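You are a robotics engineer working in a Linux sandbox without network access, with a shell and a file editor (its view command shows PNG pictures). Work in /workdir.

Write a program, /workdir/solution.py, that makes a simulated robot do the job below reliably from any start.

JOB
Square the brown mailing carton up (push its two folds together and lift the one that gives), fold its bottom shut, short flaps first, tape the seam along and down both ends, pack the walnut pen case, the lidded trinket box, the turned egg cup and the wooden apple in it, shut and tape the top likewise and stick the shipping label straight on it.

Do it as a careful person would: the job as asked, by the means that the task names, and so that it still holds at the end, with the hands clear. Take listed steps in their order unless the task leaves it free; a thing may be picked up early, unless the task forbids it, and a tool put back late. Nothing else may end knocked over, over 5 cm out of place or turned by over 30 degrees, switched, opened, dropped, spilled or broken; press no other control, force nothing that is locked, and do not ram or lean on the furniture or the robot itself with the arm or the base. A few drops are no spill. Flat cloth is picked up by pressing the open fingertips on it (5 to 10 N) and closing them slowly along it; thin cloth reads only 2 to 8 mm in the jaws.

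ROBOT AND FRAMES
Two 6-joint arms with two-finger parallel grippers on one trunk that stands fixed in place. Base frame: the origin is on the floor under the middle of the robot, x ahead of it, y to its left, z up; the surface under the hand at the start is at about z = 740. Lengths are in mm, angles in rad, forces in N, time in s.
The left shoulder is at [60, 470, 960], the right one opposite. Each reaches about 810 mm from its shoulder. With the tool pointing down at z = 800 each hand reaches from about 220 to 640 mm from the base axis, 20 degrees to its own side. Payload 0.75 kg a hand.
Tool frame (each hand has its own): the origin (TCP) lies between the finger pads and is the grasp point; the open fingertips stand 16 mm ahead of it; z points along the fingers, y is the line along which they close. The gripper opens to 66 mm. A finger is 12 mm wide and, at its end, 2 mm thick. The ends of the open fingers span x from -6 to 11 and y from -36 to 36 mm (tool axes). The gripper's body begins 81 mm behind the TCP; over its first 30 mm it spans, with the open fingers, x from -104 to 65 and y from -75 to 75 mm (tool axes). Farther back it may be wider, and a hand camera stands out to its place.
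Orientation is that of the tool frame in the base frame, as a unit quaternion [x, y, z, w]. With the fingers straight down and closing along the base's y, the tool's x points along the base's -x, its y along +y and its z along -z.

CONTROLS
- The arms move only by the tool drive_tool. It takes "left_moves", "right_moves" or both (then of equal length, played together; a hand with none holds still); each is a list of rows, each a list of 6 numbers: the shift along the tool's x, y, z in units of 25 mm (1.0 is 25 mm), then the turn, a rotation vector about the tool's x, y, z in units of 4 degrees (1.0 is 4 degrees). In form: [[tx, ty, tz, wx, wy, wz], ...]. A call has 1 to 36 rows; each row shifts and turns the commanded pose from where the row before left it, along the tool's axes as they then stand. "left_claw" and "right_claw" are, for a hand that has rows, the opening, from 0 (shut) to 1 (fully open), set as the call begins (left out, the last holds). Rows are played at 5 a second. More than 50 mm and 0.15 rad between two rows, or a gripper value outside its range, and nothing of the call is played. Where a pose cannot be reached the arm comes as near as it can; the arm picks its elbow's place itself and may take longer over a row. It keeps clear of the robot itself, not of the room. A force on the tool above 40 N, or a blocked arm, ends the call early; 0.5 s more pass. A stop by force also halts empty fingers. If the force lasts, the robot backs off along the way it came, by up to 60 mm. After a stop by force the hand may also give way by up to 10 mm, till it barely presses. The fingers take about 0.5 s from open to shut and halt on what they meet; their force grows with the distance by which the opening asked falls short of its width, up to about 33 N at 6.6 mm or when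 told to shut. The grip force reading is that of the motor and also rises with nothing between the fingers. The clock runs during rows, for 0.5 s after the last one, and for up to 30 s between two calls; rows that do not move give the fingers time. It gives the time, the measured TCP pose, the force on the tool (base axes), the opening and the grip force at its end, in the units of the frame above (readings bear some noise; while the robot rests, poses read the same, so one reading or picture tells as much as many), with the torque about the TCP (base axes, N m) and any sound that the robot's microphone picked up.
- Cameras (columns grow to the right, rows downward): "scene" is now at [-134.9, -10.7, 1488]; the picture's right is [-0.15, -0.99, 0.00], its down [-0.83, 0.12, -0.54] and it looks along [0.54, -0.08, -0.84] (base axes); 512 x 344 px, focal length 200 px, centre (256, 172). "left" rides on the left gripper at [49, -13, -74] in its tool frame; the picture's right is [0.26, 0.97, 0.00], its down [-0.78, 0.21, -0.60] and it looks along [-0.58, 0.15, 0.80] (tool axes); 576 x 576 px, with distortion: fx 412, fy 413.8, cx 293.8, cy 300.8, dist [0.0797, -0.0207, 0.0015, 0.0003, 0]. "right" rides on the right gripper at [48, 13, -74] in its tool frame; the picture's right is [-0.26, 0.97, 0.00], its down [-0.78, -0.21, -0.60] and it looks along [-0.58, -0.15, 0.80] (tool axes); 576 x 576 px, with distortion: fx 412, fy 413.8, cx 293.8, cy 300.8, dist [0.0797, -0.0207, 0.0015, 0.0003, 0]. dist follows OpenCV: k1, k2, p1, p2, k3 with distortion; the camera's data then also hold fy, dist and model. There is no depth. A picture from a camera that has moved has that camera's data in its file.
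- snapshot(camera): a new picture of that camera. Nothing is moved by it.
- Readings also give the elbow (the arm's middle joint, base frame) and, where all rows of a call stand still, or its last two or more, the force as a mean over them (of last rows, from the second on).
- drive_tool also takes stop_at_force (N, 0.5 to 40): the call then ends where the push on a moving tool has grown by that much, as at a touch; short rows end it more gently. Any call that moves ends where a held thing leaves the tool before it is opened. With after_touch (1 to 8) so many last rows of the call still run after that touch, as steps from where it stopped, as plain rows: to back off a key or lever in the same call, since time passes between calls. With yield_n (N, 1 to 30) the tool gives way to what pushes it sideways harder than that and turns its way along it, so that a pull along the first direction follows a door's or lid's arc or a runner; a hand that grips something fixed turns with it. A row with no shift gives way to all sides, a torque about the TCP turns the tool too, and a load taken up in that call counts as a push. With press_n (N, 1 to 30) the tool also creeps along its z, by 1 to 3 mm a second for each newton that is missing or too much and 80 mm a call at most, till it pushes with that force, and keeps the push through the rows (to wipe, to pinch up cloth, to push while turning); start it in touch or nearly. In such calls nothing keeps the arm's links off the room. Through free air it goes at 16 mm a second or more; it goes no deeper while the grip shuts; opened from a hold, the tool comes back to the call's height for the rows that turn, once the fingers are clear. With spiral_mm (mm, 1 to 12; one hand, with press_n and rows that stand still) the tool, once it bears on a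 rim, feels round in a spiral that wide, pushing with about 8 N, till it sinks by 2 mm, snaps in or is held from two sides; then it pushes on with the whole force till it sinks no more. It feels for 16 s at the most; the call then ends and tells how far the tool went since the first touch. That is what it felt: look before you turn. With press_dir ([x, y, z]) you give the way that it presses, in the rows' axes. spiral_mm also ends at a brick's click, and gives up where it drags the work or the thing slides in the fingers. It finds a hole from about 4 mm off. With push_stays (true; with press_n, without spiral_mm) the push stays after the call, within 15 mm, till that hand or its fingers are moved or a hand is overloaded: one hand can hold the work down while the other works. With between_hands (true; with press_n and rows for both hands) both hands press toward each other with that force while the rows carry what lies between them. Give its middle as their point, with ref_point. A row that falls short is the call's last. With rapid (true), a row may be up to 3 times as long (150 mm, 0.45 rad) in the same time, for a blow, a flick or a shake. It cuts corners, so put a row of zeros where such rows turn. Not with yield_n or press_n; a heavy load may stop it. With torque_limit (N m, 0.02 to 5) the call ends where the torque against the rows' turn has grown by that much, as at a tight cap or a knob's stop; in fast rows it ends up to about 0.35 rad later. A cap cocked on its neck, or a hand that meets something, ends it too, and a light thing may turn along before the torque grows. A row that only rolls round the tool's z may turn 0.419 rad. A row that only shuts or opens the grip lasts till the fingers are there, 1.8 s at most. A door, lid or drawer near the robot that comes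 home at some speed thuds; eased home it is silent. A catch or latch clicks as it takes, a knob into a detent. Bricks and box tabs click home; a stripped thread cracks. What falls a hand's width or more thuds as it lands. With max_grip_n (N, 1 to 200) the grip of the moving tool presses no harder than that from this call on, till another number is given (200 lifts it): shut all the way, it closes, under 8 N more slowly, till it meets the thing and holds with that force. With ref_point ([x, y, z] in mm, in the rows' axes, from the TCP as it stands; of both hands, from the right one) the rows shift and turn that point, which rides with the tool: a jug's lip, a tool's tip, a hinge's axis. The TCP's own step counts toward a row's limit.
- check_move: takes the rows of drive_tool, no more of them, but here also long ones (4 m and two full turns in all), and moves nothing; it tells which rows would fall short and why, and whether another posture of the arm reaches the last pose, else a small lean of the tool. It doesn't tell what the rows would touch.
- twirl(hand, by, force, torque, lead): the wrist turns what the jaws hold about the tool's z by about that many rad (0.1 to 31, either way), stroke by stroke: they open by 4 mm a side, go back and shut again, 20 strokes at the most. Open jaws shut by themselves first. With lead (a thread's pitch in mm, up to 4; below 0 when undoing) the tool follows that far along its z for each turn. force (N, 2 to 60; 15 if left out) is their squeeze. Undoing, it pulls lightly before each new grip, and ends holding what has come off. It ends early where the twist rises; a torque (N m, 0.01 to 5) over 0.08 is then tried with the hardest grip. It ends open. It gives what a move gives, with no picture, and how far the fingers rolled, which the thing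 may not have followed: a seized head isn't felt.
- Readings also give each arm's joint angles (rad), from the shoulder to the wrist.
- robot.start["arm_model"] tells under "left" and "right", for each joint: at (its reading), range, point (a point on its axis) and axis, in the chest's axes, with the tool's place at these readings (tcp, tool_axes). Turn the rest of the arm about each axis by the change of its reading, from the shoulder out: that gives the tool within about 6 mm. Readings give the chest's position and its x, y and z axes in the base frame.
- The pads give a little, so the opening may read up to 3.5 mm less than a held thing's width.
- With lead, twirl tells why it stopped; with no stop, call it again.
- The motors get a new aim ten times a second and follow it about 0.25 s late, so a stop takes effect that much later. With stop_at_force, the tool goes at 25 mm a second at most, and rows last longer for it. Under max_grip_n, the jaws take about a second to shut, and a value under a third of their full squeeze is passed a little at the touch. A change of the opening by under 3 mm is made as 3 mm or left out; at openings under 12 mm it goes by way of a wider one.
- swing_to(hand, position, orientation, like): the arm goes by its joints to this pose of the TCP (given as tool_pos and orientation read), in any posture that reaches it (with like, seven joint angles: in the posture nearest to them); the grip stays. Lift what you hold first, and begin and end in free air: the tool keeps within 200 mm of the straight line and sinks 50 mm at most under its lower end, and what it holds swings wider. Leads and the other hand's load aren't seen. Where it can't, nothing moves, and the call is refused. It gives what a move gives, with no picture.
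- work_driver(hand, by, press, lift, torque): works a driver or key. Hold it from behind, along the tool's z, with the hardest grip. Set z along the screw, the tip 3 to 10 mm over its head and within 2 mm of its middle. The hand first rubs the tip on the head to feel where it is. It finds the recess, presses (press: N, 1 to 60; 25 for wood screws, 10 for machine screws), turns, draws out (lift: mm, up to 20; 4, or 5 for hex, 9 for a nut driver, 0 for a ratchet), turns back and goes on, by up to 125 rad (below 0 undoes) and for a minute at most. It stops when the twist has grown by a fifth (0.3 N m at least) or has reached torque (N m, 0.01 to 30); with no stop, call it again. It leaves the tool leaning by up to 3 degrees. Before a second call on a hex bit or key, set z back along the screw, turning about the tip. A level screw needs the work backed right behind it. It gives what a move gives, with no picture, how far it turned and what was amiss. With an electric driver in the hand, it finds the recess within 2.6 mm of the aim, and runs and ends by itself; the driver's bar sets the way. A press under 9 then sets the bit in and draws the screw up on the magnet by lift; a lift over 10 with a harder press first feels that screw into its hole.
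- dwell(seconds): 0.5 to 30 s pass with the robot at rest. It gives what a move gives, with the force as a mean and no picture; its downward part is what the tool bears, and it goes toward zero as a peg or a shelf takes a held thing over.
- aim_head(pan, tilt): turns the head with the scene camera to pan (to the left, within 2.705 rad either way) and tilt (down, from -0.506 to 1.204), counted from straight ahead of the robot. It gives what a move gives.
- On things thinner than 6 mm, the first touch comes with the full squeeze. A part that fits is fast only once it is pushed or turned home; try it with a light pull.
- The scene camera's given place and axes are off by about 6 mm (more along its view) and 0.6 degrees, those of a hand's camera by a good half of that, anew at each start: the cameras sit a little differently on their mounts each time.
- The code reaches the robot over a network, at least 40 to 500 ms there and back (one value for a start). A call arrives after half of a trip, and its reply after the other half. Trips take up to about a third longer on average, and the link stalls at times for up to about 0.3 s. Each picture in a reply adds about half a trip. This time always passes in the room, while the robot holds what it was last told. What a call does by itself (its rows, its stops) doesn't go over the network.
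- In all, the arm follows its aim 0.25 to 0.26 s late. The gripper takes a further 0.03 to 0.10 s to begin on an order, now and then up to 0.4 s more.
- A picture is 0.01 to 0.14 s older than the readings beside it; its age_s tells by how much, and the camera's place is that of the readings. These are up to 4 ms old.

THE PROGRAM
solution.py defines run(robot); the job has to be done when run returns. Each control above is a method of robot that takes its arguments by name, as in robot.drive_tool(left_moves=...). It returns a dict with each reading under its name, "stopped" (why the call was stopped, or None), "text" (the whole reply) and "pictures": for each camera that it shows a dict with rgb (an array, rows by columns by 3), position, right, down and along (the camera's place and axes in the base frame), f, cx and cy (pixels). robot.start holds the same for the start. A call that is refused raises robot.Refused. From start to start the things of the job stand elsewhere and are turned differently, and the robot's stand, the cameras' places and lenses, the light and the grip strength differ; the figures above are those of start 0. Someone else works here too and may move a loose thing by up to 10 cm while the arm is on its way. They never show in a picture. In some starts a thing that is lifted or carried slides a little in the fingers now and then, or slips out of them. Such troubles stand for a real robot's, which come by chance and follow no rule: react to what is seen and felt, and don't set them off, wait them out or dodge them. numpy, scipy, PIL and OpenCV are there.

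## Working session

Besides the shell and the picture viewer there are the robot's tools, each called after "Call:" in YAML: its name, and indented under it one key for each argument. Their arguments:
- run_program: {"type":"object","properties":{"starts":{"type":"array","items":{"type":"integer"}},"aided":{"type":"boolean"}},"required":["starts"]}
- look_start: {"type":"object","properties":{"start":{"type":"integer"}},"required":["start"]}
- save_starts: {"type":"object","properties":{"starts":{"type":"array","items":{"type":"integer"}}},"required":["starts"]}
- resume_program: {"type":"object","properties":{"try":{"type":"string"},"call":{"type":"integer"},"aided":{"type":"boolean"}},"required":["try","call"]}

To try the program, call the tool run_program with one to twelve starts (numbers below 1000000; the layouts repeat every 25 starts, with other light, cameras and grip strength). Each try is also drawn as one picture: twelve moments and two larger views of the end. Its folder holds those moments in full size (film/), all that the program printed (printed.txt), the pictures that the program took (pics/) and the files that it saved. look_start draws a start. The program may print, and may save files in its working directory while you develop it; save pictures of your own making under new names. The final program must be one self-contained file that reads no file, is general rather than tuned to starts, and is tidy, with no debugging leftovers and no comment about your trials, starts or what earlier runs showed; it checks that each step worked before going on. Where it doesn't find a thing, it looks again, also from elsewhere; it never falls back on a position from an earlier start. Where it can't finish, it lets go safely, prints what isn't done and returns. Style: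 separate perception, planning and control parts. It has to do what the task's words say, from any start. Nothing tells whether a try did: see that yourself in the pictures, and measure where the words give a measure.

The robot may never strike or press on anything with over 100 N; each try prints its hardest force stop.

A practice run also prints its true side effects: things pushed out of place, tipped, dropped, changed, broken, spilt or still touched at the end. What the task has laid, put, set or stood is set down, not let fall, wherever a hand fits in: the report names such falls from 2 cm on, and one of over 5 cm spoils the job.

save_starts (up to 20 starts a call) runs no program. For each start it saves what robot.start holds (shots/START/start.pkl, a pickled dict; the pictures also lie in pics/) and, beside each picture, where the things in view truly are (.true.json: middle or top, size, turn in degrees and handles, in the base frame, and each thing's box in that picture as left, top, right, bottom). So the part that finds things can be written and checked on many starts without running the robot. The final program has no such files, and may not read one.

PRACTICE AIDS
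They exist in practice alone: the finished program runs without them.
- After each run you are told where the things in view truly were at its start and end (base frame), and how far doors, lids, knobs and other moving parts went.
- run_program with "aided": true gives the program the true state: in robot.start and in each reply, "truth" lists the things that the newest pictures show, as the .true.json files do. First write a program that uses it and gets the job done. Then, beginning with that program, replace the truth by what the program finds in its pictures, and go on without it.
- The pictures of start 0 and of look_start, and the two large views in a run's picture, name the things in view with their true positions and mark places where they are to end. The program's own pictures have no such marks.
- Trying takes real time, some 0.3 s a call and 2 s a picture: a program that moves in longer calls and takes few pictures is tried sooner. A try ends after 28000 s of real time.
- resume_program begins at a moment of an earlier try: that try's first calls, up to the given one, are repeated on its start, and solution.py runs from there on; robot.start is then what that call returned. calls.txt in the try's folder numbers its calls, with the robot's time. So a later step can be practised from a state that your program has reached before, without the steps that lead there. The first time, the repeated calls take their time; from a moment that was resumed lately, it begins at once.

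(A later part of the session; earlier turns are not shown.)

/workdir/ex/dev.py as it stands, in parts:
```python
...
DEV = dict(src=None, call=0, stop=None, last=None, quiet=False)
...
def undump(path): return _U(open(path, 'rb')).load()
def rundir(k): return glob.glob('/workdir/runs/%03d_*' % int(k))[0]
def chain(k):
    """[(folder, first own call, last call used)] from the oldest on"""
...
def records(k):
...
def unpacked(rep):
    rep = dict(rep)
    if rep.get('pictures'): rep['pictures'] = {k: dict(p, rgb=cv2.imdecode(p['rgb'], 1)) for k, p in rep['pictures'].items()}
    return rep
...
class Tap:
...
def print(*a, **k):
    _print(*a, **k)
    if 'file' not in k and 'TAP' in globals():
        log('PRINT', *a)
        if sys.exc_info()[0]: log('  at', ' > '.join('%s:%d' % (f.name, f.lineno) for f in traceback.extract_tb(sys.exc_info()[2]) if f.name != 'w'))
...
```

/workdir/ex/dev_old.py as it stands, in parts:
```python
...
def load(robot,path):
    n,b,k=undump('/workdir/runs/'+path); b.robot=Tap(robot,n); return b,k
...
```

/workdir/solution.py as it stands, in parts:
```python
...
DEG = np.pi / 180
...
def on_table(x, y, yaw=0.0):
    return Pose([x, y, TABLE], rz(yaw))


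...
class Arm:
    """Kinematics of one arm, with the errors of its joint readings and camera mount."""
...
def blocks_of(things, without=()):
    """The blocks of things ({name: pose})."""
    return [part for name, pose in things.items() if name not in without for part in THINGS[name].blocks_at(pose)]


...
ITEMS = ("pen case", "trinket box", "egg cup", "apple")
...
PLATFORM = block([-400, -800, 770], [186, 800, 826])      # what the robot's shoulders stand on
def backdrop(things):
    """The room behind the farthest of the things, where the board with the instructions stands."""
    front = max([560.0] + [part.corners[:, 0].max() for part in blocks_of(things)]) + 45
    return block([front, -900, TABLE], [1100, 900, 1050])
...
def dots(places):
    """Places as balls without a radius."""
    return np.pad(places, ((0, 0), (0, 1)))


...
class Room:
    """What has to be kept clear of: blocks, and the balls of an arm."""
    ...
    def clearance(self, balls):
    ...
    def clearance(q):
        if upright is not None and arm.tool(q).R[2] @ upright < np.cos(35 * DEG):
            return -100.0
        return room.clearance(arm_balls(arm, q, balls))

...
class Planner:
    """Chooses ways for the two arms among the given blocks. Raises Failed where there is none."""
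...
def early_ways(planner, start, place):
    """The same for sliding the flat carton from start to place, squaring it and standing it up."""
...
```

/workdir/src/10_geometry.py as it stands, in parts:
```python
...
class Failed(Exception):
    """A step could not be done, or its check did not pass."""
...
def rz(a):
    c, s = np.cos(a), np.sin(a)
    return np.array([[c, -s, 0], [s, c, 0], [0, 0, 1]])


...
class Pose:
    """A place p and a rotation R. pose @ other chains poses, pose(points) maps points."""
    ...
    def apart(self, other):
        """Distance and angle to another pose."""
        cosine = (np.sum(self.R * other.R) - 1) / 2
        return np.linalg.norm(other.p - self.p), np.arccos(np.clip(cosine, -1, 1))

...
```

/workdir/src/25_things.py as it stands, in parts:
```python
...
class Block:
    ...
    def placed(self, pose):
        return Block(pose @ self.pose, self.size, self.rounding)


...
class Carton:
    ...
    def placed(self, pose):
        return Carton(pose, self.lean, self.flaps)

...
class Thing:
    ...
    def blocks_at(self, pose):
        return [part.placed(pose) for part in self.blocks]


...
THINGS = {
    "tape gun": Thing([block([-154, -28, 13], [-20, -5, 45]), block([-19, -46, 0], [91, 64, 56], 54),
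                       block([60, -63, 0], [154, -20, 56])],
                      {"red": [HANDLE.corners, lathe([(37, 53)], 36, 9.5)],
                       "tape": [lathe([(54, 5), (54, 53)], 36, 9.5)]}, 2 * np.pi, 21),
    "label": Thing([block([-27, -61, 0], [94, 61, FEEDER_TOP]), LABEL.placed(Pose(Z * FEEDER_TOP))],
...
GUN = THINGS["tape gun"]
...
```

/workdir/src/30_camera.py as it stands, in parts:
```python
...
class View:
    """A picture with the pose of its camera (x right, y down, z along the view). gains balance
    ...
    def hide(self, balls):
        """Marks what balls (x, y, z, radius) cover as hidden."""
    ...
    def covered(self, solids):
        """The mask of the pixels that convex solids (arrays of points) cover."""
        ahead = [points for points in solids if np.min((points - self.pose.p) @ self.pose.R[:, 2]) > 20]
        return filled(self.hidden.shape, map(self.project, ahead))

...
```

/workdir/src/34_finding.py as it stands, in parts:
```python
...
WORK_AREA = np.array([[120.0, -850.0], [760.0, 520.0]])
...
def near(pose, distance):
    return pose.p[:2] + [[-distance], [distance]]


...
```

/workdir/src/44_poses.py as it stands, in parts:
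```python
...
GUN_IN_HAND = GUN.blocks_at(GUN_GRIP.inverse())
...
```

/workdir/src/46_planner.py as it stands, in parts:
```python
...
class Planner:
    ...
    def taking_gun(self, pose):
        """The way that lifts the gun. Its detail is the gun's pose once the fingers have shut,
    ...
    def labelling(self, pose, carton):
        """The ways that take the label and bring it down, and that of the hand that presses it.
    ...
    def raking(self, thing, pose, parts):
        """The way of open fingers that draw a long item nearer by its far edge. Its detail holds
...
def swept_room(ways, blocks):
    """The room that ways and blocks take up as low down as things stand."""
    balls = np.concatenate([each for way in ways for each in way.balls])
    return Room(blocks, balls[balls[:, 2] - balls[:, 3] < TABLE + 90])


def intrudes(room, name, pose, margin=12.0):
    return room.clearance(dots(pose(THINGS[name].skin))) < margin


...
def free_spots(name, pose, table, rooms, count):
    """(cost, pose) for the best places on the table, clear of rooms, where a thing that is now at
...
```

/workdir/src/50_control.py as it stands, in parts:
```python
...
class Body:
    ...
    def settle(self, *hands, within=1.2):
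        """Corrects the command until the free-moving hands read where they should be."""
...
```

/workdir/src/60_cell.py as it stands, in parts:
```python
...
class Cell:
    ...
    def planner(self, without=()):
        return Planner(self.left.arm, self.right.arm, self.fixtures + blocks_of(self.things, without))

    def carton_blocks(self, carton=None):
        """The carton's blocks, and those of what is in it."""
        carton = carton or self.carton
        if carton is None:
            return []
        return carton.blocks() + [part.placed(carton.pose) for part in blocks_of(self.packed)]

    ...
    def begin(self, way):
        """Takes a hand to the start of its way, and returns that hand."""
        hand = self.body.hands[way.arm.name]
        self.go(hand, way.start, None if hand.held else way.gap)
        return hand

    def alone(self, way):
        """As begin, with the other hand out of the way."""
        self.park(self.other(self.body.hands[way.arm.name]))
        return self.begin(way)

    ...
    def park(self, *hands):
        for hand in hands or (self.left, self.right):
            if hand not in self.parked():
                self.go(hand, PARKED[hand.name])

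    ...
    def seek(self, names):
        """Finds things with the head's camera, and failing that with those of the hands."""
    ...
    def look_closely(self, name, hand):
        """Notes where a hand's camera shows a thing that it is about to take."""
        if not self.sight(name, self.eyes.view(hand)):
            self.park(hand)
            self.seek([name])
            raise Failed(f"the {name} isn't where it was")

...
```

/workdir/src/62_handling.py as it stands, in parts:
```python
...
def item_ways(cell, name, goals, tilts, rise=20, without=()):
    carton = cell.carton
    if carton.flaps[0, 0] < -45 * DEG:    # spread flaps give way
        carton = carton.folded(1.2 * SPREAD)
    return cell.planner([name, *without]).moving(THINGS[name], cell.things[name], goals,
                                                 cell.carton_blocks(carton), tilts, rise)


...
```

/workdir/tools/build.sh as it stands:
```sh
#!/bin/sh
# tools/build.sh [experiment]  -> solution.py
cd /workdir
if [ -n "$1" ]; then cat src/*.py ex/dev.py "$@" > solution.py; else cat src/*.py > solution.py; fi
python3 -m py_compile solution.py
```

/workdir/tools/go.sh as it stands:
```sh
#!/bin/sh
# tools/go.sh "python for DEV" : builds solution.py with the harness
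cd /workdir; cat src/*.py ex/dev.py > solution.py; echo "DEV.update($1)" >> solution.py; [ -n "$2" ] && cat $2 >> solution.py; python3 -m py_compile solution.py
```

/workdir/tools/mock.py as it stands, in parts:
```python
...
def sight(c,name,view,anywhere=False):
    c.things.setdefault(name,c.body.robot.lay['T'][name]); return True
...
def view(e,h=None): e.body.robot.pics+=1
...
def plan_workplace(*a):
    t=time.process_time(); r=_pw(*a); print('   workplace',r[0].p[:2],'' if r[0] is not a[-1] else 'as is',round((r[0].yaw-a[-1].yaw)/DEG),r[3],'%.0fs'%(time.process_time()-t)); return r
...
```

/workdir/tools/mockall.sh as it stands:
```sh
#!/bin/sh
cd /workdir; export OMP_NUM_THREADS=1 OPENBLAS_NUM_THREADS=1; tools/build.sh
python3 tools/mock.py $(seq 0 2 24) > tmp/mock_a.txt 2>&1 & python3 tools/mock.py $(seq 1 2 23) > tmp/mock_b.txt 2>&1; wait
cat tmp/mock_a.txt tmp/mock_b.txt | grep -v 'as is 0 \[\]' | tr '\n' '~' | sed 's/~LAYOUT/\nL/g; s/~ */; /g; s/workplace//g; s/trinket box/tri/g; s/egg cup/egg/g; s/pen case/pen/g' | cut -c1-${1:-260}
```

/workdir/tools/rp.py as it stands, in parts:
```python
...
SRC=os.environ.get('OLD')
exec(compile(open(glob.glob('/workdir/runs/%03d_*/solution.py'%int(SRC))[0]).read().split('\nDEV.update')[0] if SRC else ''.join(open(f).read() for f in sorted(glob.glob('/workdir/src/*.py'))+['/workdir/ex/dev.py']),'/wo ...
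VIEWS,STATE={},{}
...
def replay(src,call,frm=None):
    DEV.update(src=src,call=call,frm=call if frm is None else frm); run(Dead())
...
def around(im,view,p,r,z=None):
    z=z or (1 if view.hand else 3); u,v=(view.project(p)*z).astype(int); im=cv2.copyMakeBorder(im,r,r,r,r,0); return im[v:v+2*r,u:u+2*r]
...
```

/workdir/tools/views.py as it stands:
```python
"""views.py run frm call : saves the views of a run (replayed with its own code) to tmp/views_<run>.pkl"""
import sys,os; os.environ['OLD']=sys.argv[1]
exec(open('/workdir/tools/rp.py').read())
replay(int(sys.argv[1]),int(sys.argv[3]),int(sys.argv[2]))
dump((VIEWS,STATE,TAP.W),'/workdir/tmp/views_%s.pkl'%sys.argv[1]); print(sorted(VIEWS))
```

```bash
cd /workdir && python3 - <<'E'
import sys; sys.path.append('tools'); from ed import sub
sub('ex/dev.py',"def rundir(k): return glob.glob('/workdir/runs/%03d_*' % int(k))[0]","def rundir(k):\n    a, _, b = str(k).partition('_'); return glob.glob('/workdir/runs/%03d_start%s' % (int(a), b or '*'))[0]")
sub('tools/rp.py',"glob.glob('/workdir/runs/%03d_*/solution.py'%int(SRC))[0]","glob.glob('/workdir/runs/%03d_*/solution.py'%int(SRC.split('_')[0]))[0]")
sub('tools/views.py',"replay(int(sys.argv[1]),","replay(sys.argv[1],")
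E
grep -v '^[0-9]* t[0-9]' runs/052_start4/log.txt | grep -v ' snap ' | awk '$1<112' | sed 's/array//g; s/  */ /g' | cut -c1-170
```

```text
0 STEP 0 look round t0
39 CALMISS [0.3, 0.3, 0.3, 0.2, 0.5, 0.2, 0.4, 0.5, 0.4, 0.3, 0.2, 0.3, 0.2, 0.4, 0.4, 0.3, 1.9, 0.3]
41 CAL [ 413.7 -148.6 740. ] -89.28985536264813 W [8.7 1.3 0. ] 0.7101446373518652 [ 0.8 -0.4 4.8] [[252.0, -680.0], [892.0, -680.0], [892.0, 200.0], [252.0, 200.0]] 2.9s
41 CAL left [-0.8 0.2 -0.3 0.3 0.1 2.4] [ 2.4 -0.2 -10. ]
41 CAL right [ 0.7 0.5 -0.7 -1. -2.3 -1.2] [-1.5 -0.9 2.9]
43 SIGHT tape gun None True [ 447.1 -523.2] 10 err [-0.3 1. ] -0.6 age 0 0.1s
43 SIGHT label None True [603.1 81.6] 1 err [-0.8 -2.2] -0.2 age 0 0.2s
43 SIGHT trinket box None True [523.2 13.9] 0 err [ 2.5 -0.8] 0.0 age 0 0.1s
43 SIGHT apple None True [369.8 172.9] 0 err [5. 2.] 0.0 age 0 0.1s
43 SIGHT pen case None True [ 679.8 -227. ] -62 err [ 3.1 -4.6] 8.7 age 0 0.2s
43 SIGHT egg cup None True [423. 13.8] 0 err [-3.7 0.3] 0.0 age 0 0.1s
43 STEP 1 make room t93
46 TRACK make_room:2512<do:2538 [ 415.3 -219.2 745.9] yaw -89.8 lean 2.0 [0. 0. 0. 0.] err [ 1.3 -0.7 -0.3] spread 0.0 yaw -0.5 0.2s
47 SIGHT tape gun None True [ 447. -523.1] 10 err [-0.4 1.1] -0.6 age 0 0.1s
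47 SIGHT label None True [603.2 81.6] 2 err [-0.7 -2.2] 0.9 age 0 0.1s
47 SIGHT trinket box None True [521.7 13.7] 0 err [ 0.9 -1. ] 0.0 age 0 0.0s
47 SIGHT apple None True [369.7 172.7] 0 err [4.9 1.8] 0.0 age 0 0.0s
47 SIGHT pen case None True [ 680.9 -227.8] -62 err [ 4.3 -5.5] 8.0 age 0 0.1s
47 SIGHT egg cup None True [515. 11.8] 0 err [88.3 -1.7] 0.0 age 0 0.0s
47 WORKPLACE (([ 415. , -149.3, 740. ]), np.float64(-89.75227071125599), ['trinket box', 'apple', 'egg cup']) 1.6s
47 MOVING [('right', 5, ([521.7, 13.7]), 30), ('right', 21, ([ 560., -440.]), 30)] 0.3s
49 SIGHT trinket box right True [521.8 14.7] 0 err [ 1.1 -0.1] 0.0 age 0 0.0s
49 MOVING [('right', 4, ([521.8, 14.7]), 30), ('right', 21, ([ 560., -440.]), 30)] 0.3s
64 MOVING [('right', 15, ([369.7, 172.7]), 40), ('right', 14, ([ 300., -480.]), 40)] 0.1s
67 SIGHT apple right True [366.7 173. ] 0 err [2. 2.2] 0.0 age 0 0.0s
67 MOVING [('right', 16, ([366.7, 173. ]), 40), ('right', 14, ([ 300., -480.]), 40)] 0.1s
81 MOVING [('right', 15, ([515. , 11.8]), 20), ('right', 17, ([ 440., -600.]), 20)] 0.1s
84 SIGHT egg cup right True [427.7 13.8] 0 err [1. 0.2] 0.0 age 0 0.0s
84 MOVING [('right', 24, ([427.7, 13.8]), 10), ('right', 17, ([ 440., -600.]), 10)] 0.0s
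108 TRACK make_room:2512<do:2538 [ 415.2 -219.4 745.9] yaw -89.7 lean 2.0 [0. 0. 0. 0.] err [ 1.1 -0.9 -0.3] spread 0.0 yaw -0.4 0.2s
109 SIGHT tape gun None True [ 447.4 -523.2] 10 err [0. 1.] -0.6 age 0 0.1s
109 SIGHT label None True [603.2 81.6] 1 err [-0.7 -2.2] 0.3 age 0 0.1s
109 SIGHT trinket box None True [ 561. -438.] 60 err [-3.4 0.7] 0.0 age 0 0.0s
109 SIGHT apple None True [ 306.9 -481.5] 105 err [ 1. -1.6] 0.0 age 0 0.0s
109 SIGHT pen case None True [ 679.8 -227.2] -61 err [ 3.1 -4.8] 8.9 age 0 0.1s
109 SIGHT egg cup None True [ 434.1 -599. ] 75 err [-6.2 0.2] 0.0 age 0 0.0s
109 WORKPLACE (([ 414.9, -149.4, 740. ]), np.float64(-89.72310055875622), []) 0.4s
109 STEP 2 square the carton up t228
```

```bash
cd /workdir && grep -v '^[0-9]* t[0-9]' runs/052_start5/log.txt | grep -v ' snap ' | sed 's/array//g; s/  */ /g' | cut -c1-170
```

```text
0 STEP 0 look round t0
39 CALMISS [0.2, 0.6, 0.4, 0.3, 0.3, 0.3, 0.3, 0.5, 0.4, 0.6, 0.3, 0.5, 0.4, 0.8, 0.4, 0.2, 0.2]
41 CAL [ 397.9 -196. 740. ] -91.20834462654967 W [-3.8 -0. 0. ] 0.79165537345033 [ 1.2 1.5 -0.5] [[196.0, -728.0], [892.0, -728.0], [892.0, 144.0], [196.0, 144.0]] 2.9s
41 CAL left [ 0.3 0.4 -0.4 -1.2 1.5 -1. ] [-0.8 -1.9 -0.8]
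41 CAL right [ 1.5 0.1 0. -3.8 0.1 0.8] [ 1.2 -0.1 -1.9]
43 SIGHT tape gun None True [ 384.3 -584.9] 13 err [0. 2.3] -0.1 age 0 0.1s
43 SIGHT label None True [551.6 1.9] 0 err [-2.5 -2.3] -0.6 age 0 0.2s
43 SIGHT trinket box None True [309.8 16.4] 0 err [ 2.8 -0.3] 0.0 age 0 0.1s
43 SIGHT apple None True [407.1 0.3] 0 err [ 3.9 -1.8] 0.0 age 0 0.1s
43 SIGHT pen case None True [ 592.4 -163.3] -26 err [-8. -0.1] 4.7 age 0 0.2s
43 SIGHT egg cup None True [558.7 106.8] 0 err [-2.9 -6.5] 0.0 age 0 0.1s
43 STEP 1 make room t87
46 TRACK make_room:2512<do:2538 [ 396.6 -266. 745.9] yaw -91.4 lean 2.0 [0. 0. 0. 0.] err [ 0.3 -0. -0.3] spread 0.0 yaw -0.1 0.2s
47 SIGHT tape gun None True [ 384.4 -584.8] 13 err [0.1 2.4] -0.1 age 0 0.1s
47 SIGHT label None True [551.7 1.9] 0 err [-2.5 -2.3] -0.6 age 0 0.1s
47 SIGHT trinket box None True [309.6 16.5] 0 err [ 2.7 -0.3] 0.0 age 0 0.0s
47 SIGHT apple None True [305.1 16.3] 0 err [-98.1 14.2] 0.0 age 0 0.0s
47 SIGHT pen case None True [ 592.6 -163.3] -26 err [-7.9 -0.1] 4.6 age 0 0.1s
47 SIGHT egg cup None True [558.7 106.8] 0 err [-2.9 -6.5] 0.0 age 0 0.0s
47 WORKPLACE (([ 370., -200., 740.]), np.float64(-91.35060109291369), ['trinket box', 'apple', 'pen case']) 1.9s
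47 MOVING [('right', 0, ([309.6, 16.5]), 0), ('right', 31, ([ 560., -460.]), 0)] 0.4s
49 SIGHT trinket box right True [306.8 19.7] 0 err [-0.1 3. ] 0.0 age 0 0.0s
49 MOVING [('right', 0, ([306.8, 19.7]), 30), ('right', 14, ([ 560., -460.]), 30)] 0.4s
62 MOVING [('right', 47, ([305.1, 16.3]), 0), ('right', 20, ([ 240., -520.]), 0)] 0.0s
65 SIGHT apple right False [305.1 16.3] 0 0.0s
67 SIGHT apple None True [407.1 0.4] 0 err [ 4. -1.7] 0.0 age 0 0.0s
67 PRINT Trouble with the step 'make room': the apple isn't where it was.
67 at do:2538 > make_room:2517 > clear:2079 > <genexpr>:2079 > put_aside:2061 > move_item:1980 > look_closely:1925
67 PRINT failed at call 67
67 at do:2538 > make_room:2517 > clear:2079 > <genexpr>:2079 > put_aside:2061 > move_item:1980 > look_closely:1925
67 PRINT ended at call 67
```

```bash
cd /workdir && grep -v '^[0-9]* t[0-9]' runs/052_start17/log.txt | grep -v ' snap ' | grep -v 'None True' | sed 's/array//g; s/  */ /g; s/np.float64//g' | cut -c1-170; grep 'None True' runs/052_start17/log.txt | head -6 | cut -c1-100; python3 - <<'E'
import pickle,numpy as np
L=pickle.load(open('tmp/lay2.pkl','rb'))
for s in range(25):
    l=L[s]; print(s,np.round(l['flat'][:2]).astype(int),round(np.degrees(l['flat'][2])),' '.join('%s(%d,%d%s)'%(n[:3],v[0],v[1],',%d'%np.degrees(v[2]) if n in('tape gun','label','pen case') else '') for n,v in l['things'].items()))
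E
```

```text
0 STEP 0 look round t0
39 CALMISS [0.5, 0.3, 0.3, 0.5, 0.1, 0.3, 0.3, 0.7, 0.4, 0.3, 0.4, 0.4, 0.2, 0.2, 0.5, 0.3, 0.8]
41 CAL [ 427. -130.8 740. ] -92.77141878840025 W [2.1 1.1 0. ] 0.22858121159974362 [-2.6 1. 8.2] [[244.0, -680.0], [892.0, -680.0], [892.0, 200.0], [244.0, 200.0]] 2.9s
41 CAL left [-2.4 -0.4 0.2 4.9 1.6 -1. ] [-0.5 -2.7 -2.7]
41 CAL right [-0.1 0.5 -0.7 0.9 0.1 1.6] [ 1.7 4.7 -3.8]
43 STEP 1 make room t91
46 TRACK make_room:2512<do:2538 [ 423.4 -200.8 745.9] yaw -93.4 lean 2.0 [0. 0. 0. 0.] err [ 0.6 -0.2 -0.3] spread 0.0 yaw -0.6 0.2s
47 WORKPLACE (([ 418., -125., 740.]), (-93.37109783806824), ['trinket box', 'apple', 'pen case']) 2.1s
47 MOVING [('right', 21, ([412.5, 58.6]), 20), ('right', 25, ([ 280., -440.]), 20)] 0.1s
49 SIGHT trinket box right True [409.4 58. ] 0 err [-1.8 -0.1] 0.0 age 0 0.0s
49 MOVING [('right', 12, ([409.4, 58. ]), 10), ('right', 16, ([ 280., -440.]), 10)] 0.0s
71 MOVING [('right', 31, ([314.8, 50.8]), 0), ('right', 22, ([ 360., -480.]), 0)] 0.0s
74 SIGHT apple right True [312.2 51.8] 0 err [-0.1 1.1] 0.0 age 0 0.0s
74 MOVING [('right', 32, ([312.2, 51.8]), 0), ('right', 22, ([ 360., -480.]), 0)] 0.0s
93 MOVING [('right', 7, ([ 587.1, -137.9]), 20), ('right', 24, ([ 600., -400.]), 20)] 0.1s
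96 SIGHT pen case right True [ 592.2 -143.3] -89 err [ 0.2 -5.1] -0.2 age 0 0.1s
96 MOVING [('right', 10, ([ 592.2, -143.3]), 10), ('right', 19, ([ 600., -400.]), 10)] 0.1s
113 WAY slide the carton room 60 cost 0 right
126 TRACK make_room:2512<do:2538 [ 421.2 -199.8 745.9] yaw -93.7 lean 2.0 [0. 0. 0. 0.] err [ 0.8 -0.2 -0.3] spread 0.0 yaw 0.0 0.2s
127 WORKPLACE (([ 418., -125., 740.]), (-93.72311786406931), []) 0.4s
127 WAY slide the carton room 60 cost 0 right
139 TRACK make_room:2512<do:2538 [ 418.8 -197.6 745.9] yaw -94.2 lean 2.0 [0. 0. 0. 0.] err [ 0.8 -0.1 -0.3] spread 0.0 yaw -0.4 0.2s
140 WORKPLACE (([ 418., -125., 740.]), (-94.15492520175962), []) 0.4s
140 WAY slide the carton room 60 cost 0 right
152 TRACK make_room:2512<do:2538 [ 417.3 -197.3 745.9] yaw -94.4 lean 2.0 [0. 0. 0. 0.] err [ 0.7 0.2 -0.3] spread 0.0 yaw -0.7 0.2s
153 WORKPLACE (([ 418., -125., 740.]), (-94.44339096259743), []) 0.4s
153 WAY slide the carton room 60 cost 0 right
161 PRINT Trouble with the step 'make room': the table doesn't come clear.
161 at do:2538 > make_room:2520
161 PRINT failed at call 161
161 at do:2538 > make_room:2520
161 PRINT ended at call 161
43 SIGHT tape gun None True [ 498.  -551.2] 11 err [1.4 0.3] 0.3 age 6 0.2s
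43 SIGHT label None True [618.6 112.1] -16 err [-0.5  1.1] 0.5 age 0 0.2s
43 SIGHT trinket box None True [412.2  58.5] 0 err [0.9 0.3] 0.0 age 0 0.1s
43 SIGHT apple None True [314.6  50.7] 0 err [ 2.3 -0. ] 0.0 age 0 0.1s
43 SIGHT pen case None True [ 587.3 -138. ] -89 err [-4.8  0.2] 0.1 age 0 0.3s
43 SIGHT egg cup None True [ 674.6 -161.2] 0 err [-2.6 -0.5] 0.0 age 0 0.1s
0 [ 450 -189] -115 tap(541,-560,9) lab(596,50,-6) tri(300,0) app(427,49) pen(636,-228,26) egg(515,-1)
1 [ 393 -180] -66 tap(477,-533,-2) lab(649,86,10) tri(303,81) app(428,153) pen(486,65,-18) egg(611,-51)
2 [427 -62] -106 tap(439,-513,0) lab(599,88,14) tri(454,193) app(282,46) pen(642,-150,-83) egg(445,114)
3 [ 356 -111] -61 tap(457,-437,28) lab(580,135,6) tri(305,161) app(452,149) pen(577,-130,-55) egg(545,-10)
4 [ 405 -150] -90 tap(434,-526,10) lab(598,80,0) tri(514,12) app(360,170) pen(667,-227,-71) egg(420,12)
5 [ 401 -197] -92 tap(382,-587,12) lab(560,2,0) tri(313,18) app(409,2) pen(604,-166,149) egg(569,111)
6 [ 405 -150] -90 tap(434,-526,10) lab(598,80,0) tri(290,33) app(458,154) pen(634,-157,-132) egg(325,128)
7 [ 393 -261] -94 tap(452,-582,5) lab(554,-49,7) tri(382,24) app(401,-84) pen(596,-255,-87) egg(281,-94)
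8 [ 381 -166] -73 tap(418,-488,14) lab(610,31,6) tri(348,94) app(465,20) pen(608,-129,-177) egg(297,12)
9 [ 353 -177] -95 tap(491,-518,18) lab(638,89,22) tri(434,142) app(388,54) pen(643,-124,-119) egg(303,91)
10 [ 373 -148] -80 tap(454,-483,19) lab(589,12,-8) tri(325,135) app(493,60) pen(657,-160,-100) egg(635,125)
11 [ 411 -291] -71 tap(482,-658,11) lab(574,-9,4) tri(427,-101) app(432,25) pen(630,-247,-169) egg(299,-24)
12 [404 -98] -71 tap(554,-484,0) lab(669,131,16) tri(563,93) app(326,157) pen(649,-178,-72) egg(373,65)
13 [ 435 -127] -94 tap(470,-467,10) lab(593,45,24) tri(380,60) app(456,30) pen(669,-128,-63) egg(386,141)
14 [ 407 -146] -93 tap(546,-490,1) lab(666,105,-4) tri(582,-11) app(545,83) pen(646,-175,-80) egg(354,24)
15 [ 389 -119] -100 tap(490,-454,10) lab(584,159,-8) tri(305,83) app(406,108) pen(632,-67,45) egg(392,207)
16 [ 405 -250] -90 tap(435,-645,9) lab(598,-20,0) tri(301,-90) app(488,-67) pen(620,-185,36) egg(335,2)
17 [ 425 -131] -93 tap(503,-579,9) lab(618,109,-17) tri(410,57) app(311,50) pen(590,-140,91) egg(675,-163)
18 [ 372 -154] -108 tap(417,-487,9) lab(487,170,-6) tri(295,116) app(284,212) pen(578,9,63) egg(403,114)
19 [469 -26] -82 tap(474,-378,14) lab(649,173,2) tri(318,168) app(432,204) pen(675,-151,-90) egg(423,127)
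20 [ 405 -150] -90 tap(445,-542,10) lab(598,80,0) tri(581,-46) app(346,152) pen(635,-234,50) egg(515,40)
21 [ 390 -125] -97 tap(522,-499,9) lab(643,98,-14) tri(571,-29) app(311,122) pen(647,-152,98) egg(447,32)
22 [ 319 -112] -89 tap(411,-436,21) lab(458,116,31) tri(290,137) app(529,-15) pen(560,-150,-64) egg(313,62)
23 [ 400 -140] -101 tap(434,-484,6) lab(586,14,8) tri(632,-124) app(458,30) pen(620,-290,-16) egg(409,117)
24 [ 405 -150] -90 tap(436,-528,9) lab(598,80,0) tri(394,9) app(394,119) pen(633,-77,52) egg(520,84)
```

```bash
cd /workdir && python3 - <<'E'
import sys; sys.path.append('tools'); from ed import sub
sub('34',"""        pose, match, weights = Pose(guess.p, rz(yaw) @ guess.R), 0, 0
""","""        pose, match = Pose(guess.p, rz(yaw) @ guess.R), 0
""")
sub('34',"""            kernel = np.float32(inside / max(inside.sum(), 1) - around / max(around.sum(), 1)) / 2 / len(looks)
            match, weights = match + cv2.matchTemplate(layers[colour], kernel, cv2.TM_CCORR), weights + abs(kernel)
        match /= np.maximum(cv2.matchTemplate(seen, weights, cv2.TM_CCORR), least_seen) ** 0.7
""","""            within, without = (mean_under(layers[colour], mask)
                               / np.maximum(mean_under(seen, mask), least_seen) ** 0.7 for mask in (inside, around))
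            match += np.minimum((within - without) / 2, within + 0.1) / len(looks)
""")
sub('34','''def search(view''','''def mean_under(image, mask):
    """The image's mean under the mask, for each place of that."""
    return cv2.matchTemplate(image, np.float32(mask / max(mask.sum(), 1)), cv2.TM_CCORR)


def search(view''')
sub('34',"""    avoid = view.covered(others)
    least_seen = 0.8 if area is WORK_AREA else 0.4
    pose, _ = search(view, looks, guess, yaws, area, avoid, least_seen)
""","""    avoid = view.covered(others)
    least_seen = 0.8 if area is WORK_AREA else 0.4
    pose, match = search(view, looks, guess, yaws, area, avoid, least_seen)
    if area is not WORK_AREA and pose.apart(guess)[0] > 25:
        unmoved, rival = search(view, looks, guess, yaws, near(guess, 20), avoid, least_seen)
        pose = unmoved if rival > max(match - 0.15, 0.4) else pose
""")
E
cat > tmp/t1.py <<'E'
import os,sys
exec(open('/workdir/tools/rp.py').read())
import pickle
# head views of the recorded runs: find things anywhere, then near
for run_ in ('52_4','52_5','52_17'):
    R=records(run_); T={}
    for n in sorted(R):
        for t in (R[n][2].get('truth') or []) if not isinstance(R[n][2],str) else []: T[t['name']]=t
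        if n==47:
            break
    class TT: n=0
    TAP=Tap.__new__(Tap); TAP.n=0; TAP.T={}; TAP.W=Pose(); DEV['quiet']=True
    what,JOB,TAP.T,TAP.W,_=undump(glob.glob(rundir(run_)+'/ck_01_*')[0]); cell=JOB.cell
    v=View(unpacked(R[47][2])['pictures']['scene'],gains=cell.eyes.gains['scene']); v.pose=v.pose@cell.eyes.head_error
    for h in cell.body.hands.values(): v.hide(h.balls)
    for name in THINGS:
        t=time.process_time(); b=cell.things[name].p.copy(); ok=cell.sight(name,v); print(run_,name,ok,cell.things[name].p[:2]-b[:2],'%.2f'%(time.process_time()-t))
E
python3 tmp/t1.py
```

```text
52_4 tape gun True [ 0.2 -0.1] 0.18
52_4 label True [0. 0.] 0.11
52_4 trinket box True [-1.5 -0.2] 0.02
52_4 apple True [-0.1 -0.2] 0.02
52_4 pen case True [ 1.2 -0.8] 0.12
52_4 egg cup True [ 0.3 -0.1] 0.02
52_5 tape gun True [0. 0.] 0.18
52_5 label True [ 0.1 -0. ] 0.11
52_5 trinket box True [-0.1  0.1] 0.02
52_5 apple True [-0.1  0.1] 0.02
52_5 pen case True [-1.1  0. ] 0.12
52_5 egg cup True [ 0.2 -0.4] 0.02
52_17 tape gun True [-0.  -0.2] 0.18
52_17 label True [ 0.3 -0.1] 0.11
52_17 trinket box True [0.3 0.1] 0.02
52_17 apple True [0.2 0.1] 0.02
52_17 pen case True [ 0.  -0.8] 0.12
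52_17 egg cup True [-0.6  0. ] 0.02
```

```bash
cd /workdir && cat > tmp/t2.py <<'E'
import sys,pickle,glob,time
exec(compile(''.join(open(f).read() for f in sorted(glob.glob('/workdir/src/*.py'))),'/workdir/solution.py','exec'))
np.set_printoptions(precision=1, suppress=True, linewidth=220)
L=pickle.load(open('/workdir/tmp/lay2.pkl','rb')); l=L[17]; T={n:on_table(*v) for n,v in l['things'].items()}
left,right=Arm('left'),Arm('right')
P=Planner(left,right,[PLATFORM,backdrop(T)]+blocks_of(T,ITEMS))
for x,y in ((427,-131),(418,-125),(417,-127),(410,-125),(400,-125),(400,-140),(400,-155),(385,-140)):
    s=on_table(x,y,-94*DEG)
    try:
        w,b=early_ways(P,s,s); print(x,y,[round(k.room) for k in w],[round(Room(b).clearance(dots(T[n](THINGS[n].skin)))) for n in ('tape gun','label')])
    except Failed as e: print(x,y,e)
E
python3 tmp/t2.py
```

```text
427 -131 [46, 15, 19] [172, 1]
418 -125 [46, 16, 19] [178, 10]
417 -127 [46, 20, 19] [176, 11]
410 -125 [46, 24, 19] [178, 16]
400 -125 [46, 32, 18] [180, 25]
400 -140 [46, 45, 18] [165, 24]
400 -155 [46, 57, 18] [151, 27]
385 -140 [46, 54, 16] [168, 39]
```

```bash
cd /workdir && cat > tmp/t2.py <<'E'
exec(open('/workdir/tools/rp.py').read())
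TAP=Tap.__new__(Tap); TAP.n=0; TAP.T={}; TAP.W=Pose(); DEV['quiet']=True
what,JOB,TAP.T,TAP.W,_=undump(glob.glob(rundir('52_17')+'/ck_01_*')[0]); cell=JOB.cell; T=cell.things
P=Planner(cell.left.arm,cell.right.arm,cell.fixtures+blocks_of(T,ITEMS))
for x,y in ((423,-131),(418,-125),(417.3,-127.3),(410,-125),(400,-125),(400,-140)):
    s=on_table(x,y,-94.4*DEG)
    try:
        w,b=early_ways(P,s,s); print(x,y,[round(k.room) for k in w],[round(Room(b).clearance(dots(T[n](THINGS[n].skin)))) for n in ('tape gun','label')])
    except Failed as e: print(x,y,e)
E
python3 tmp/t2.py; grep SIGHT runs/052_start17/log.txt | grep 'label\|gun' | cut -c1-90
```

```text
423 -131 [46, 20, 19] [144, 3]
418 -125 [46, 17, 19] [149, 9]
417.3 -127.3 [46, 21, 19] [147, 9]
410 -125 [46, 25, 19] [150, 16]
400 -125 [46, 33, 18] [151, 24]
400 -140 [46, 47, 18] [137, 23]
43 SIGHT tape gun None True [ 498.  -551.2] 11 err [1.4 0.3] 0.3 age 6 0.2s
43 SIGHT label None True [618.6 112.1] -16 err [-0.5  1.1] 0.5 age 0 0.2s
47 SIGHT tape gun None True [ 498.2 -551.2] 11 err [1.5 0.3] 0.3 age 10 0.1s
47 SIGHT label None True [618.8 112. ] -17 err [-0.2  1. ] 0.1 age 0 0.1s
127 SIGHT tape gun None True [ 497.9 -551. ] 11 err [1.2 0.5] 0.4 age 5 0.1s
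127 SIGHT label None True [618.9 112. ] -17 err [-0.2  1. ] -0.1 age 0 0.1s
140 SIGHT tape gun None True [ 498.1 -551.2] 11 err [1.5 0.3] 0.3 age 5 0.1s
140 SIGHT label None True [618.8 112. ] -16 err [-0.2  1. ] 0.6 age 0 0.1s
153 SIGHT tape gun None True [ 498.2 -551.1] 11 err [1.5 0.4] 0.3 age 5 0.1s
153 SIGHT label None True [618.9 112. ] -17 err [-0.2  1. ] 0.2 age 0 0.1s
```

```bash
cd /workdir && cat >> tmp/t2.py <<'E'
T.update({'trinket box':on_table(280,-440),'apple':on_table(360,-480),'pen case':on_table(600,-400,0.13)})
s=on_table(417.3,-127.3,-94.4*DEG)
_e=early_ways
def early_ways(p,a,b):
    try: r=_e(p,a,b)
    except Failed as e: print(b.p[:2],e); raise
    print(b.p[:2],[round(k.room) for k in r[0]],{n[:3]:round(Room(r[1]).clearance(dots(T[n](THINGS[n].skin)))) for n in T}); return r
print(plan_workplace(cell.left.arm,cell.right.arm,cell.fixtures,T,s)[::3])
E
python3 tmp/t2.py | tail -8; grep SIGHT runs/052_start17/log.txt | tail -6 | cut -c1-90
```

```text
423 -131 [46, 20, 19] [144, 3]
418 -125 [46, 17, 19] [149, 9]
417.3 -127.3 [46, 21, 19] [147, 9]
410 -125 [46, 25, 19] [150, 16]
400 -125 [46, 33, 18] [151, 24]
400 -140 [46, 47, 18] [137, 23]
[ 417.3 -127.3] [46, 21, 19] {'tap': 147, 'lab': 9, 'tri': 107, 'app': 136, 'pen': 86, 'egg': 115}
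(<__main__.Pose object at 0x7fe64d39b470>, [])
153 SIGHT tape gun None True [ 498.2 -551.1] 11 err [1.5 0.4] 0.3 age 5 0.1s
153 SIGHT label None True [618.9 112. ] -17 err [-0.2  1. ] 0.2 age 0 0.1s
153 SIGHT trinket box None True [ 281.9 -438.7] 45 err [ 1.6 -2.4] 0.0 age 0 0.0s
153 SIGHT apple None True [ 279.4 -437.9] 15 err [-81.   42.2] 0.0 age 0 0.0s
153 SIGHT pen case None True [ 604.9 -395.4] 28 err [ 2.8 -0.3] -8.2 age 0 0.1s
153 SIGHT egg cup None True [ 674.5 -161.7] 0 err [-2.7 -0.9] 0.0 age 0 0.0s
```

```bash
cd /workdir && python3 - <<'E'
import sys; sys.path.append('tools'); from ed import sub
sub('60','''    def look_closely(self, name, hand):
        """Notes where a hand's camera shows a thing that it is about to take."""
        if not self.sight(name, self.eyes.view(hand)):
            self.park(hand)
            self.seek([name])
            raise Failed(f"the {name} isn't where it was")
''','''    def approach(self, name, plan):
        """Takes a hand to the start of the first of the ways that plan() gives for a thing, and
        plans anew by what its camera shows there. Returns the hand and the ways, or None."""
        sure = False
        for _ in range(5):
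            ways = plan()
            if not ways:
                return None
            hand, before = self.alone(ways[0]), self.things[name]
            if sure:
                return hand, ways
            self.body.settle(hand, within=2.5)
            sure = self.sight(name, self.eyes.view(hand)) and self.things[name].apart(before)[0] < 18
            if not sure:
                self.park(hand)
                self.seek(self.things)
        raise Failed(f"the {name} isn't where it seems to be")
''')
sub('62','''    body = cell.body
    ways = item_ways(cell, name, goals(), tilts, rise)
    if ways:
        cell.look_closely(name, cell.alone(ways[0]))
        ways = item_ways(cell, name, goals(), tilts, rise)
    if not ways:
        return None
    take, put = ways
    hand = cell.alone(take)
''','''    body, ready = cell.body, cell.approach(name, lambda: item_ways(cell, name, goals(), tilts, rise))
    if not ready:
        return None
    hand, (take, put) = ready
''')
sub('62','''    for look in (True, False):
        way = cell.planner([name]).raking(THINGS[name], cell.things[name], cell.carton_blocks())
        hand = cell.alone(way)
        if look:
            cell.look_closely(name, hand)
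''','''    hand, (way,) = cell.approach(
        name, lambda: [cell.planner([name]).raking(THINGS[name], cell.things[name], cell.carton_blocks())])
''')
sub('62','''    for look in (True, False):
        pose = cell.things["tape gun"]
        way = cell.planner(["tape gun"]).taking_gun(pose)
        cell.begin(way)
        if look:
            cell.look_closely("tape gun", hand)
''','''    _, (way,) = cell.approach("tape gun", lambda: [cell.planner(["tape gun"]).taking_gun(cell.things["tape gun"])])
    pose = cell.things["tape gun"]
''')
sub('66','''    for look in (True, False):
        take, lay, press = cell.planner(["label"]).labelling(cell.things["label"], cell.carton)
        hand = cell.alone(take)
        body.settle(hand)
        if look:
            cell.look_closely("label", hand)
''','''    hand, (take, lay, press) = cell.approach(
        "label", lambda: cell.planner(["label"]).labelling(cell.things["label"], cell.carton))
    body.settle(hand)
''')
sub('60','''        """As begin, with the other hand out of the way."""
        self.park(self.other(self.body.hands[way.arm.name]))
        return self.begin(way)
''','''        """As begin, with the other hand out of the way unless it holds something down."""
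        other = self.other(self.body.hands[way.arm.name])
        if not other.push.any():
            self.park(other)
        return self.begin(way)
''')
sub('62','''def spots_for(cell, name, keep_free=None, count=30):
    """Free places for a thing. The gun's own place is none of them."""
    taken = blocks_of(cell.things, [name]) + cell.carton_blocks() + cell.fixtures
    if name != "tape gun":
        taken += GUN.blocks_at(cell.gun_home)
    return free_spots(name, cell.things[name], cell.table, [Room(taken)] + [keep_free] * bool(keep_free), count)
''','''def gun_room(cell):
    """The room that it takes to lift the gun where it lies."""
    way = cell.planner(["tape gun", *ITEMS]).taking_gun(cell.things["tape gun"])
    return swept_room([way], [part.placed(pose) for pose in way[1:] for part in GUN_IN_HAND])


def spots_for(cell, name, keep_free=None, count=30):
    """Free places for a thing."""
    rooms = [Room(blocks_of(cell.things, [name]) + cell.carton_blocks() + cell.fixtures), keep_free,
             name in ITEMS and gun_room(cell)]
    return free_spots(name, cell.things[name], cell.table, list(filter(None, rooms)), count)
''')
sub('70','''            if place is start and not loose:
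                return
''','''            loose += [name for name in ITEMS if name not in loose and intrudes(gun_room(cell), name, cell.things[name])]
            if place is start and not loose:
                return
''')
sub('60','''        head = self.eyes.view()
        missing = [name for name in names if not''','''        head = self.eyes.view()
        missing = [name for name in list(names) if not''')
E
tools/mockall.sh
```

```text
LAYOUT 0;  [ 382. -200.]  10 ['tri', 'apple', 'egg'] 3s; OK calls 573 pics 116 t 1073 cpu 12
L 2;  [ 370. -155.]  0 ['apple', 'egg'] 3s; HIT right pen -4 rake:2024<pack:2134; OK calls 583 pics 125 t 1095 cpu 15
L 4;  [ 405. -150.] as is 0 ['tri', 'apple', 'egg'] 2s; HIT right pen 0 rake:2024<pack:2134; OK calls 567 pics 121 t 1066 cpu 11
L 6;  [ 405. -150.] as is 0 ['tri', 'egg'] 1s; OK calls 564 pics 120 t 1079 cpu 12
L 8;  [ 382. -110.]  0 ['tri', 'apple', 'egg'] 2s; OK calls 570 pics 116 t 1070 cpu 10
L 10;  [ 370. -110.]  0 ['tri', 'apple'] 1s; OK calls 571 pics 120 t 1080 cpu 11
L 12;  [403.5 -98.3] as is 0 ['apple', 'egg'] 0s; HIT right pen 0 rake:2024<pack:2134; HIT right fixture -4 move_item:2002<pack:2120; OK calls 583 pics 130 t 1105 cpu 16
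L 14;  [ 406.9 -146.4] as is 0 ['apple', 'egg'] 0s; HIT right pen -1 rake:2024<pack:2134; FAILED pack the tri : the tri can't be brought to the carton @ <lambda>:2506 > pack:2135
L 16;  [ 406. -230.]  0 ['tri', 'apple', 'egg'] 2s; OK calls 568 pics 116 t 1068 cpu 11
L 18;  [ 371.8 -153.9] as is 0 ['tri', 'pen', 'egg'] 1s; OK calls 559 pics 116 t 1057 cpu 12
L 20;  [ 405. -150.] as is 0 ['tri', 'apple', 'egg'] 1s; OK calls 547 pics 111 t 1037 cpu 8
L 22;  [ 370. -215.]  0 ['tape gun', 'tri', 'apple', 'pen', 'egg'] 2s; FAILED make room : there is no way to put the tape gun aside @ make_room:2529 > clear:2095
L 24;  [ 405. -150.] as is 0 ['tri', 'apple', 'egg'] 1s; HIT right label -7 move_item:2007<put_aside:2075; HIT right label -6 begin:1841<move_item:2008; OK calls 558 pics 116 t 1054 cpu 9
L 1;  [ 393.1 -179.7] as is 0 ['tri', 'apple', 'pen'] 1s; FAILED make room : there is no way to put the pen aside @ make_room:2529 > clear:2095
L 3;  [382. -80.]  -10 ['tri', 'apple', 'egg'] 1s; FAILED pack the pen : there is no room or reach to draw the item nearer @ <lambda>:2506 > pack:2124 > raking:1483 > way:1258
L 5;  [ 370. -200.]  0 ['tri', 'apple'] 2s; OK calls 558 pics 115 t 1037 cpu 10
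L 7;  [ 370. -170.]  0 ['tri', 'apple', 'egg'] 2s; OK calls 564 pics 111 t 1065 cpu 10
L 9;  [ 352.8 -176.9] as is 0 ['tri', 'apple', 'egg'] 2s; HIT right fixture -1 stand_up:2248<<module>:79; OK calls 559 pics 116 t 1055 cpu 11
L 11;  [ 406. -230.]  0 ['tri', 'apple', 'pen', 'egg'] 3s; OK calls 570 pics 112 t 1066 cpu 12
L 13;  [ 394. -125.]  0 ['tri', 'apple', 'egg'] 1s; FAILED pack the pen : there is no room or reach to draw the item nearer @ <lambda>:2506 > pack:2124 > raking:1483 > way:1258
L 15;  [ 382. -125.]  0 ['tri', 'apple'] 2s; FAILED pack the pen : there is no room or reach to draw the item nearer @ <lambda>:2506 > pack:2124 > raking:1483 > way:1258
L 17;  [ 424.9 -131.4] as is 0 ['tri', 'apple', 'pen'] 1s; OK calls 549 pics 111 t 1030 cpu 8
L 19;  [ 418. -110.]  0 ['tape gun', 'egg'] 4s; FAILED pack the pen : there is no room or reach to draw the item nearer @ <lambda>:2506 > pack:2124 > raking:1483 > way:1258
L 21;  [ 389.7 -125.5] as is 0 ['tri', 'apple', 'egg'] 1s; HIT right pen -2 rake:2024<pack:2134; OK calls 567 pics 121 t 1066 cpu 9
L 23;  [ 382. -155.]  0 ['apple', 'pen', 'egg'] 2s; OK calls 555 pics 111 t 1037 cpu 9; 
```

```bash
cd /workdir && tools/go.sh "once=True,src='52_4',call=43"
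```

```text
(no output)
```

Call:
resume_program:
  try: "052_start4"
  call: 43
  aided: true

```text
start 4: the program ran to its end; ended at 603 s after 269 calls; force stops 0; side effects: none; picture: runs/053_start4/film.png
truly, at the start (base frame, mm): brown mailing carton middle [405.0, -150.0, 742.0], turned -90.0 degrees; walnut pen case middle [667.0, -227.0, 753.0], turned -71.0 degrees; brown mailing carton inside top [360.0, -150.0, 813.0], turned -90.0 degrees; lidded trinket box middle [514.0, 12.0, 761.0], turned -66.0 degrees; turned egg cup middle [420.0, 12.0, 761.0], turned 89.0 degrees; wooden apple middle [360.0, 170.0, 760.0], turned -154.0 degrees; shipping label middle [598.0, 80.0, 815.0], turned -90.0 degrees; brown mailing carton front bottom flap middle [319.0, -150.0, 742.0], turned to 0.0 degrees (shut 90.0, open 0.0); brown mailing carton back bottom flap middle [319.0, -290.0, 751.0], turned to 0.0 degrees (shut 90.0, open 0.0); brown mailing carton back wall middle [405.0, -290.0, 751.0], turned to 178.0 degrees (shut 90.0, open 0.0); brown mailing carton left bottom flap middle [323.0, -115.0, 748.0], turned to 0.0 degrees (shut 90.0, open 0.0); brown mailing carton left wall middle [405.0, -115.0, 748.0], turned to 2.0 degrees (shut 90.0, open 0.0); brown mailing carton front top flap middle [491.0, -150.0, 742.0], turned to 0.0 degrees (shut 90.0, open 0.0); brown mailing carton back top flap middle [491.0, -290.0, 751.0], turned to 0.0 degrees (shut 90.0, open 0.0); brown mailing carton left top flap middle [487.0, -115.0, 748.0], turned to 0.0 degrees (shut 90.0, open 0.0); red tape gun middle [434.0, -526.0, 769.0], turned 10.0 degrees
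truly, at the end (base frame, mm): brown mailing carton middle [313.0, -58.0, 861.0], turned -65.0 degrees; walnut pen case middle [667.0, -227.0, 753.0], turned -71.0 degrees; lidded trinket box middle [568.0, -442.0, 761.0], turned 176.0 degrees; turned egg cup middle [468.0, -624.0, 761.0], turned -46.0 degrees; wooden apple middle [292.0, -482.0, 760.0], turned -109.0 degrees; shipping label middle [598.0, 80.0, 815.0], turned -90.0 degrees; brown mailing carton left bottom flap middle [347.0, 37.0, 910.0], turned to 86.9 degrees (shut 90.0, open 0.0); brown mailing carton left wall middle [332.0, 69.0, 861.0], turned to 89.9 degrees (shut 90.0, open 0.0); brown mailing carton back bottom flap middle [417.0, -9.0, 934.0], turned to 51.6 degrees (shut 90.0, open 0.0); red tape gun middle [434.0, -526.0, 769.0], turned 10.0 degrees
truly, parts that move: brown mailing carton front bottom flap turns from 90 (shut) to 0 (open) degrees: 0 at the start, -1.2 to 90.3 on the way, 90.1 at the end; brown mailing carton back bottom flap turns from 90 (shut) to 0 (open) degrees: 0 at the start, -0.9 to 90.3 on the way, 51.6 at the end; brown mailing carton back wall turns from 90 (shut) to 0 (open) degrees: 178 at the start, 45 to 178 on the way, 90.1 at the end; brown mailing carton left bottom flap turns from 90 (shut) to 0 (open) degrees: 0 at the start, 0 to 101.4 on the way, 86.9 at the end; brown mailing carton left wall turns from 90 (shut) to 0 (open) degrees: 2 at the start, 2 to 135 on the way, 89.9 at the end; brown mailing carton front top flap turns from 90 (shut) to 0 (open) degrees: 0 at the start, 0 to 4 on the way, 0.6 at the end; brown mailing carton back top flap turns from 90 (shut) to 0 (open) degrees: 0 at the start, 0 to 4.9 on the way, 1.6 at the end; brown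 mailing carton left top flap turns from 90 (shut) to 0 (open) degrees: 0 at the start, 0 to 0 on the way, 0 at the end
Trouble with the step 'tape the bottom': the tape gun isn't where it seems to be.
failed at call 312
ended at call 312
```

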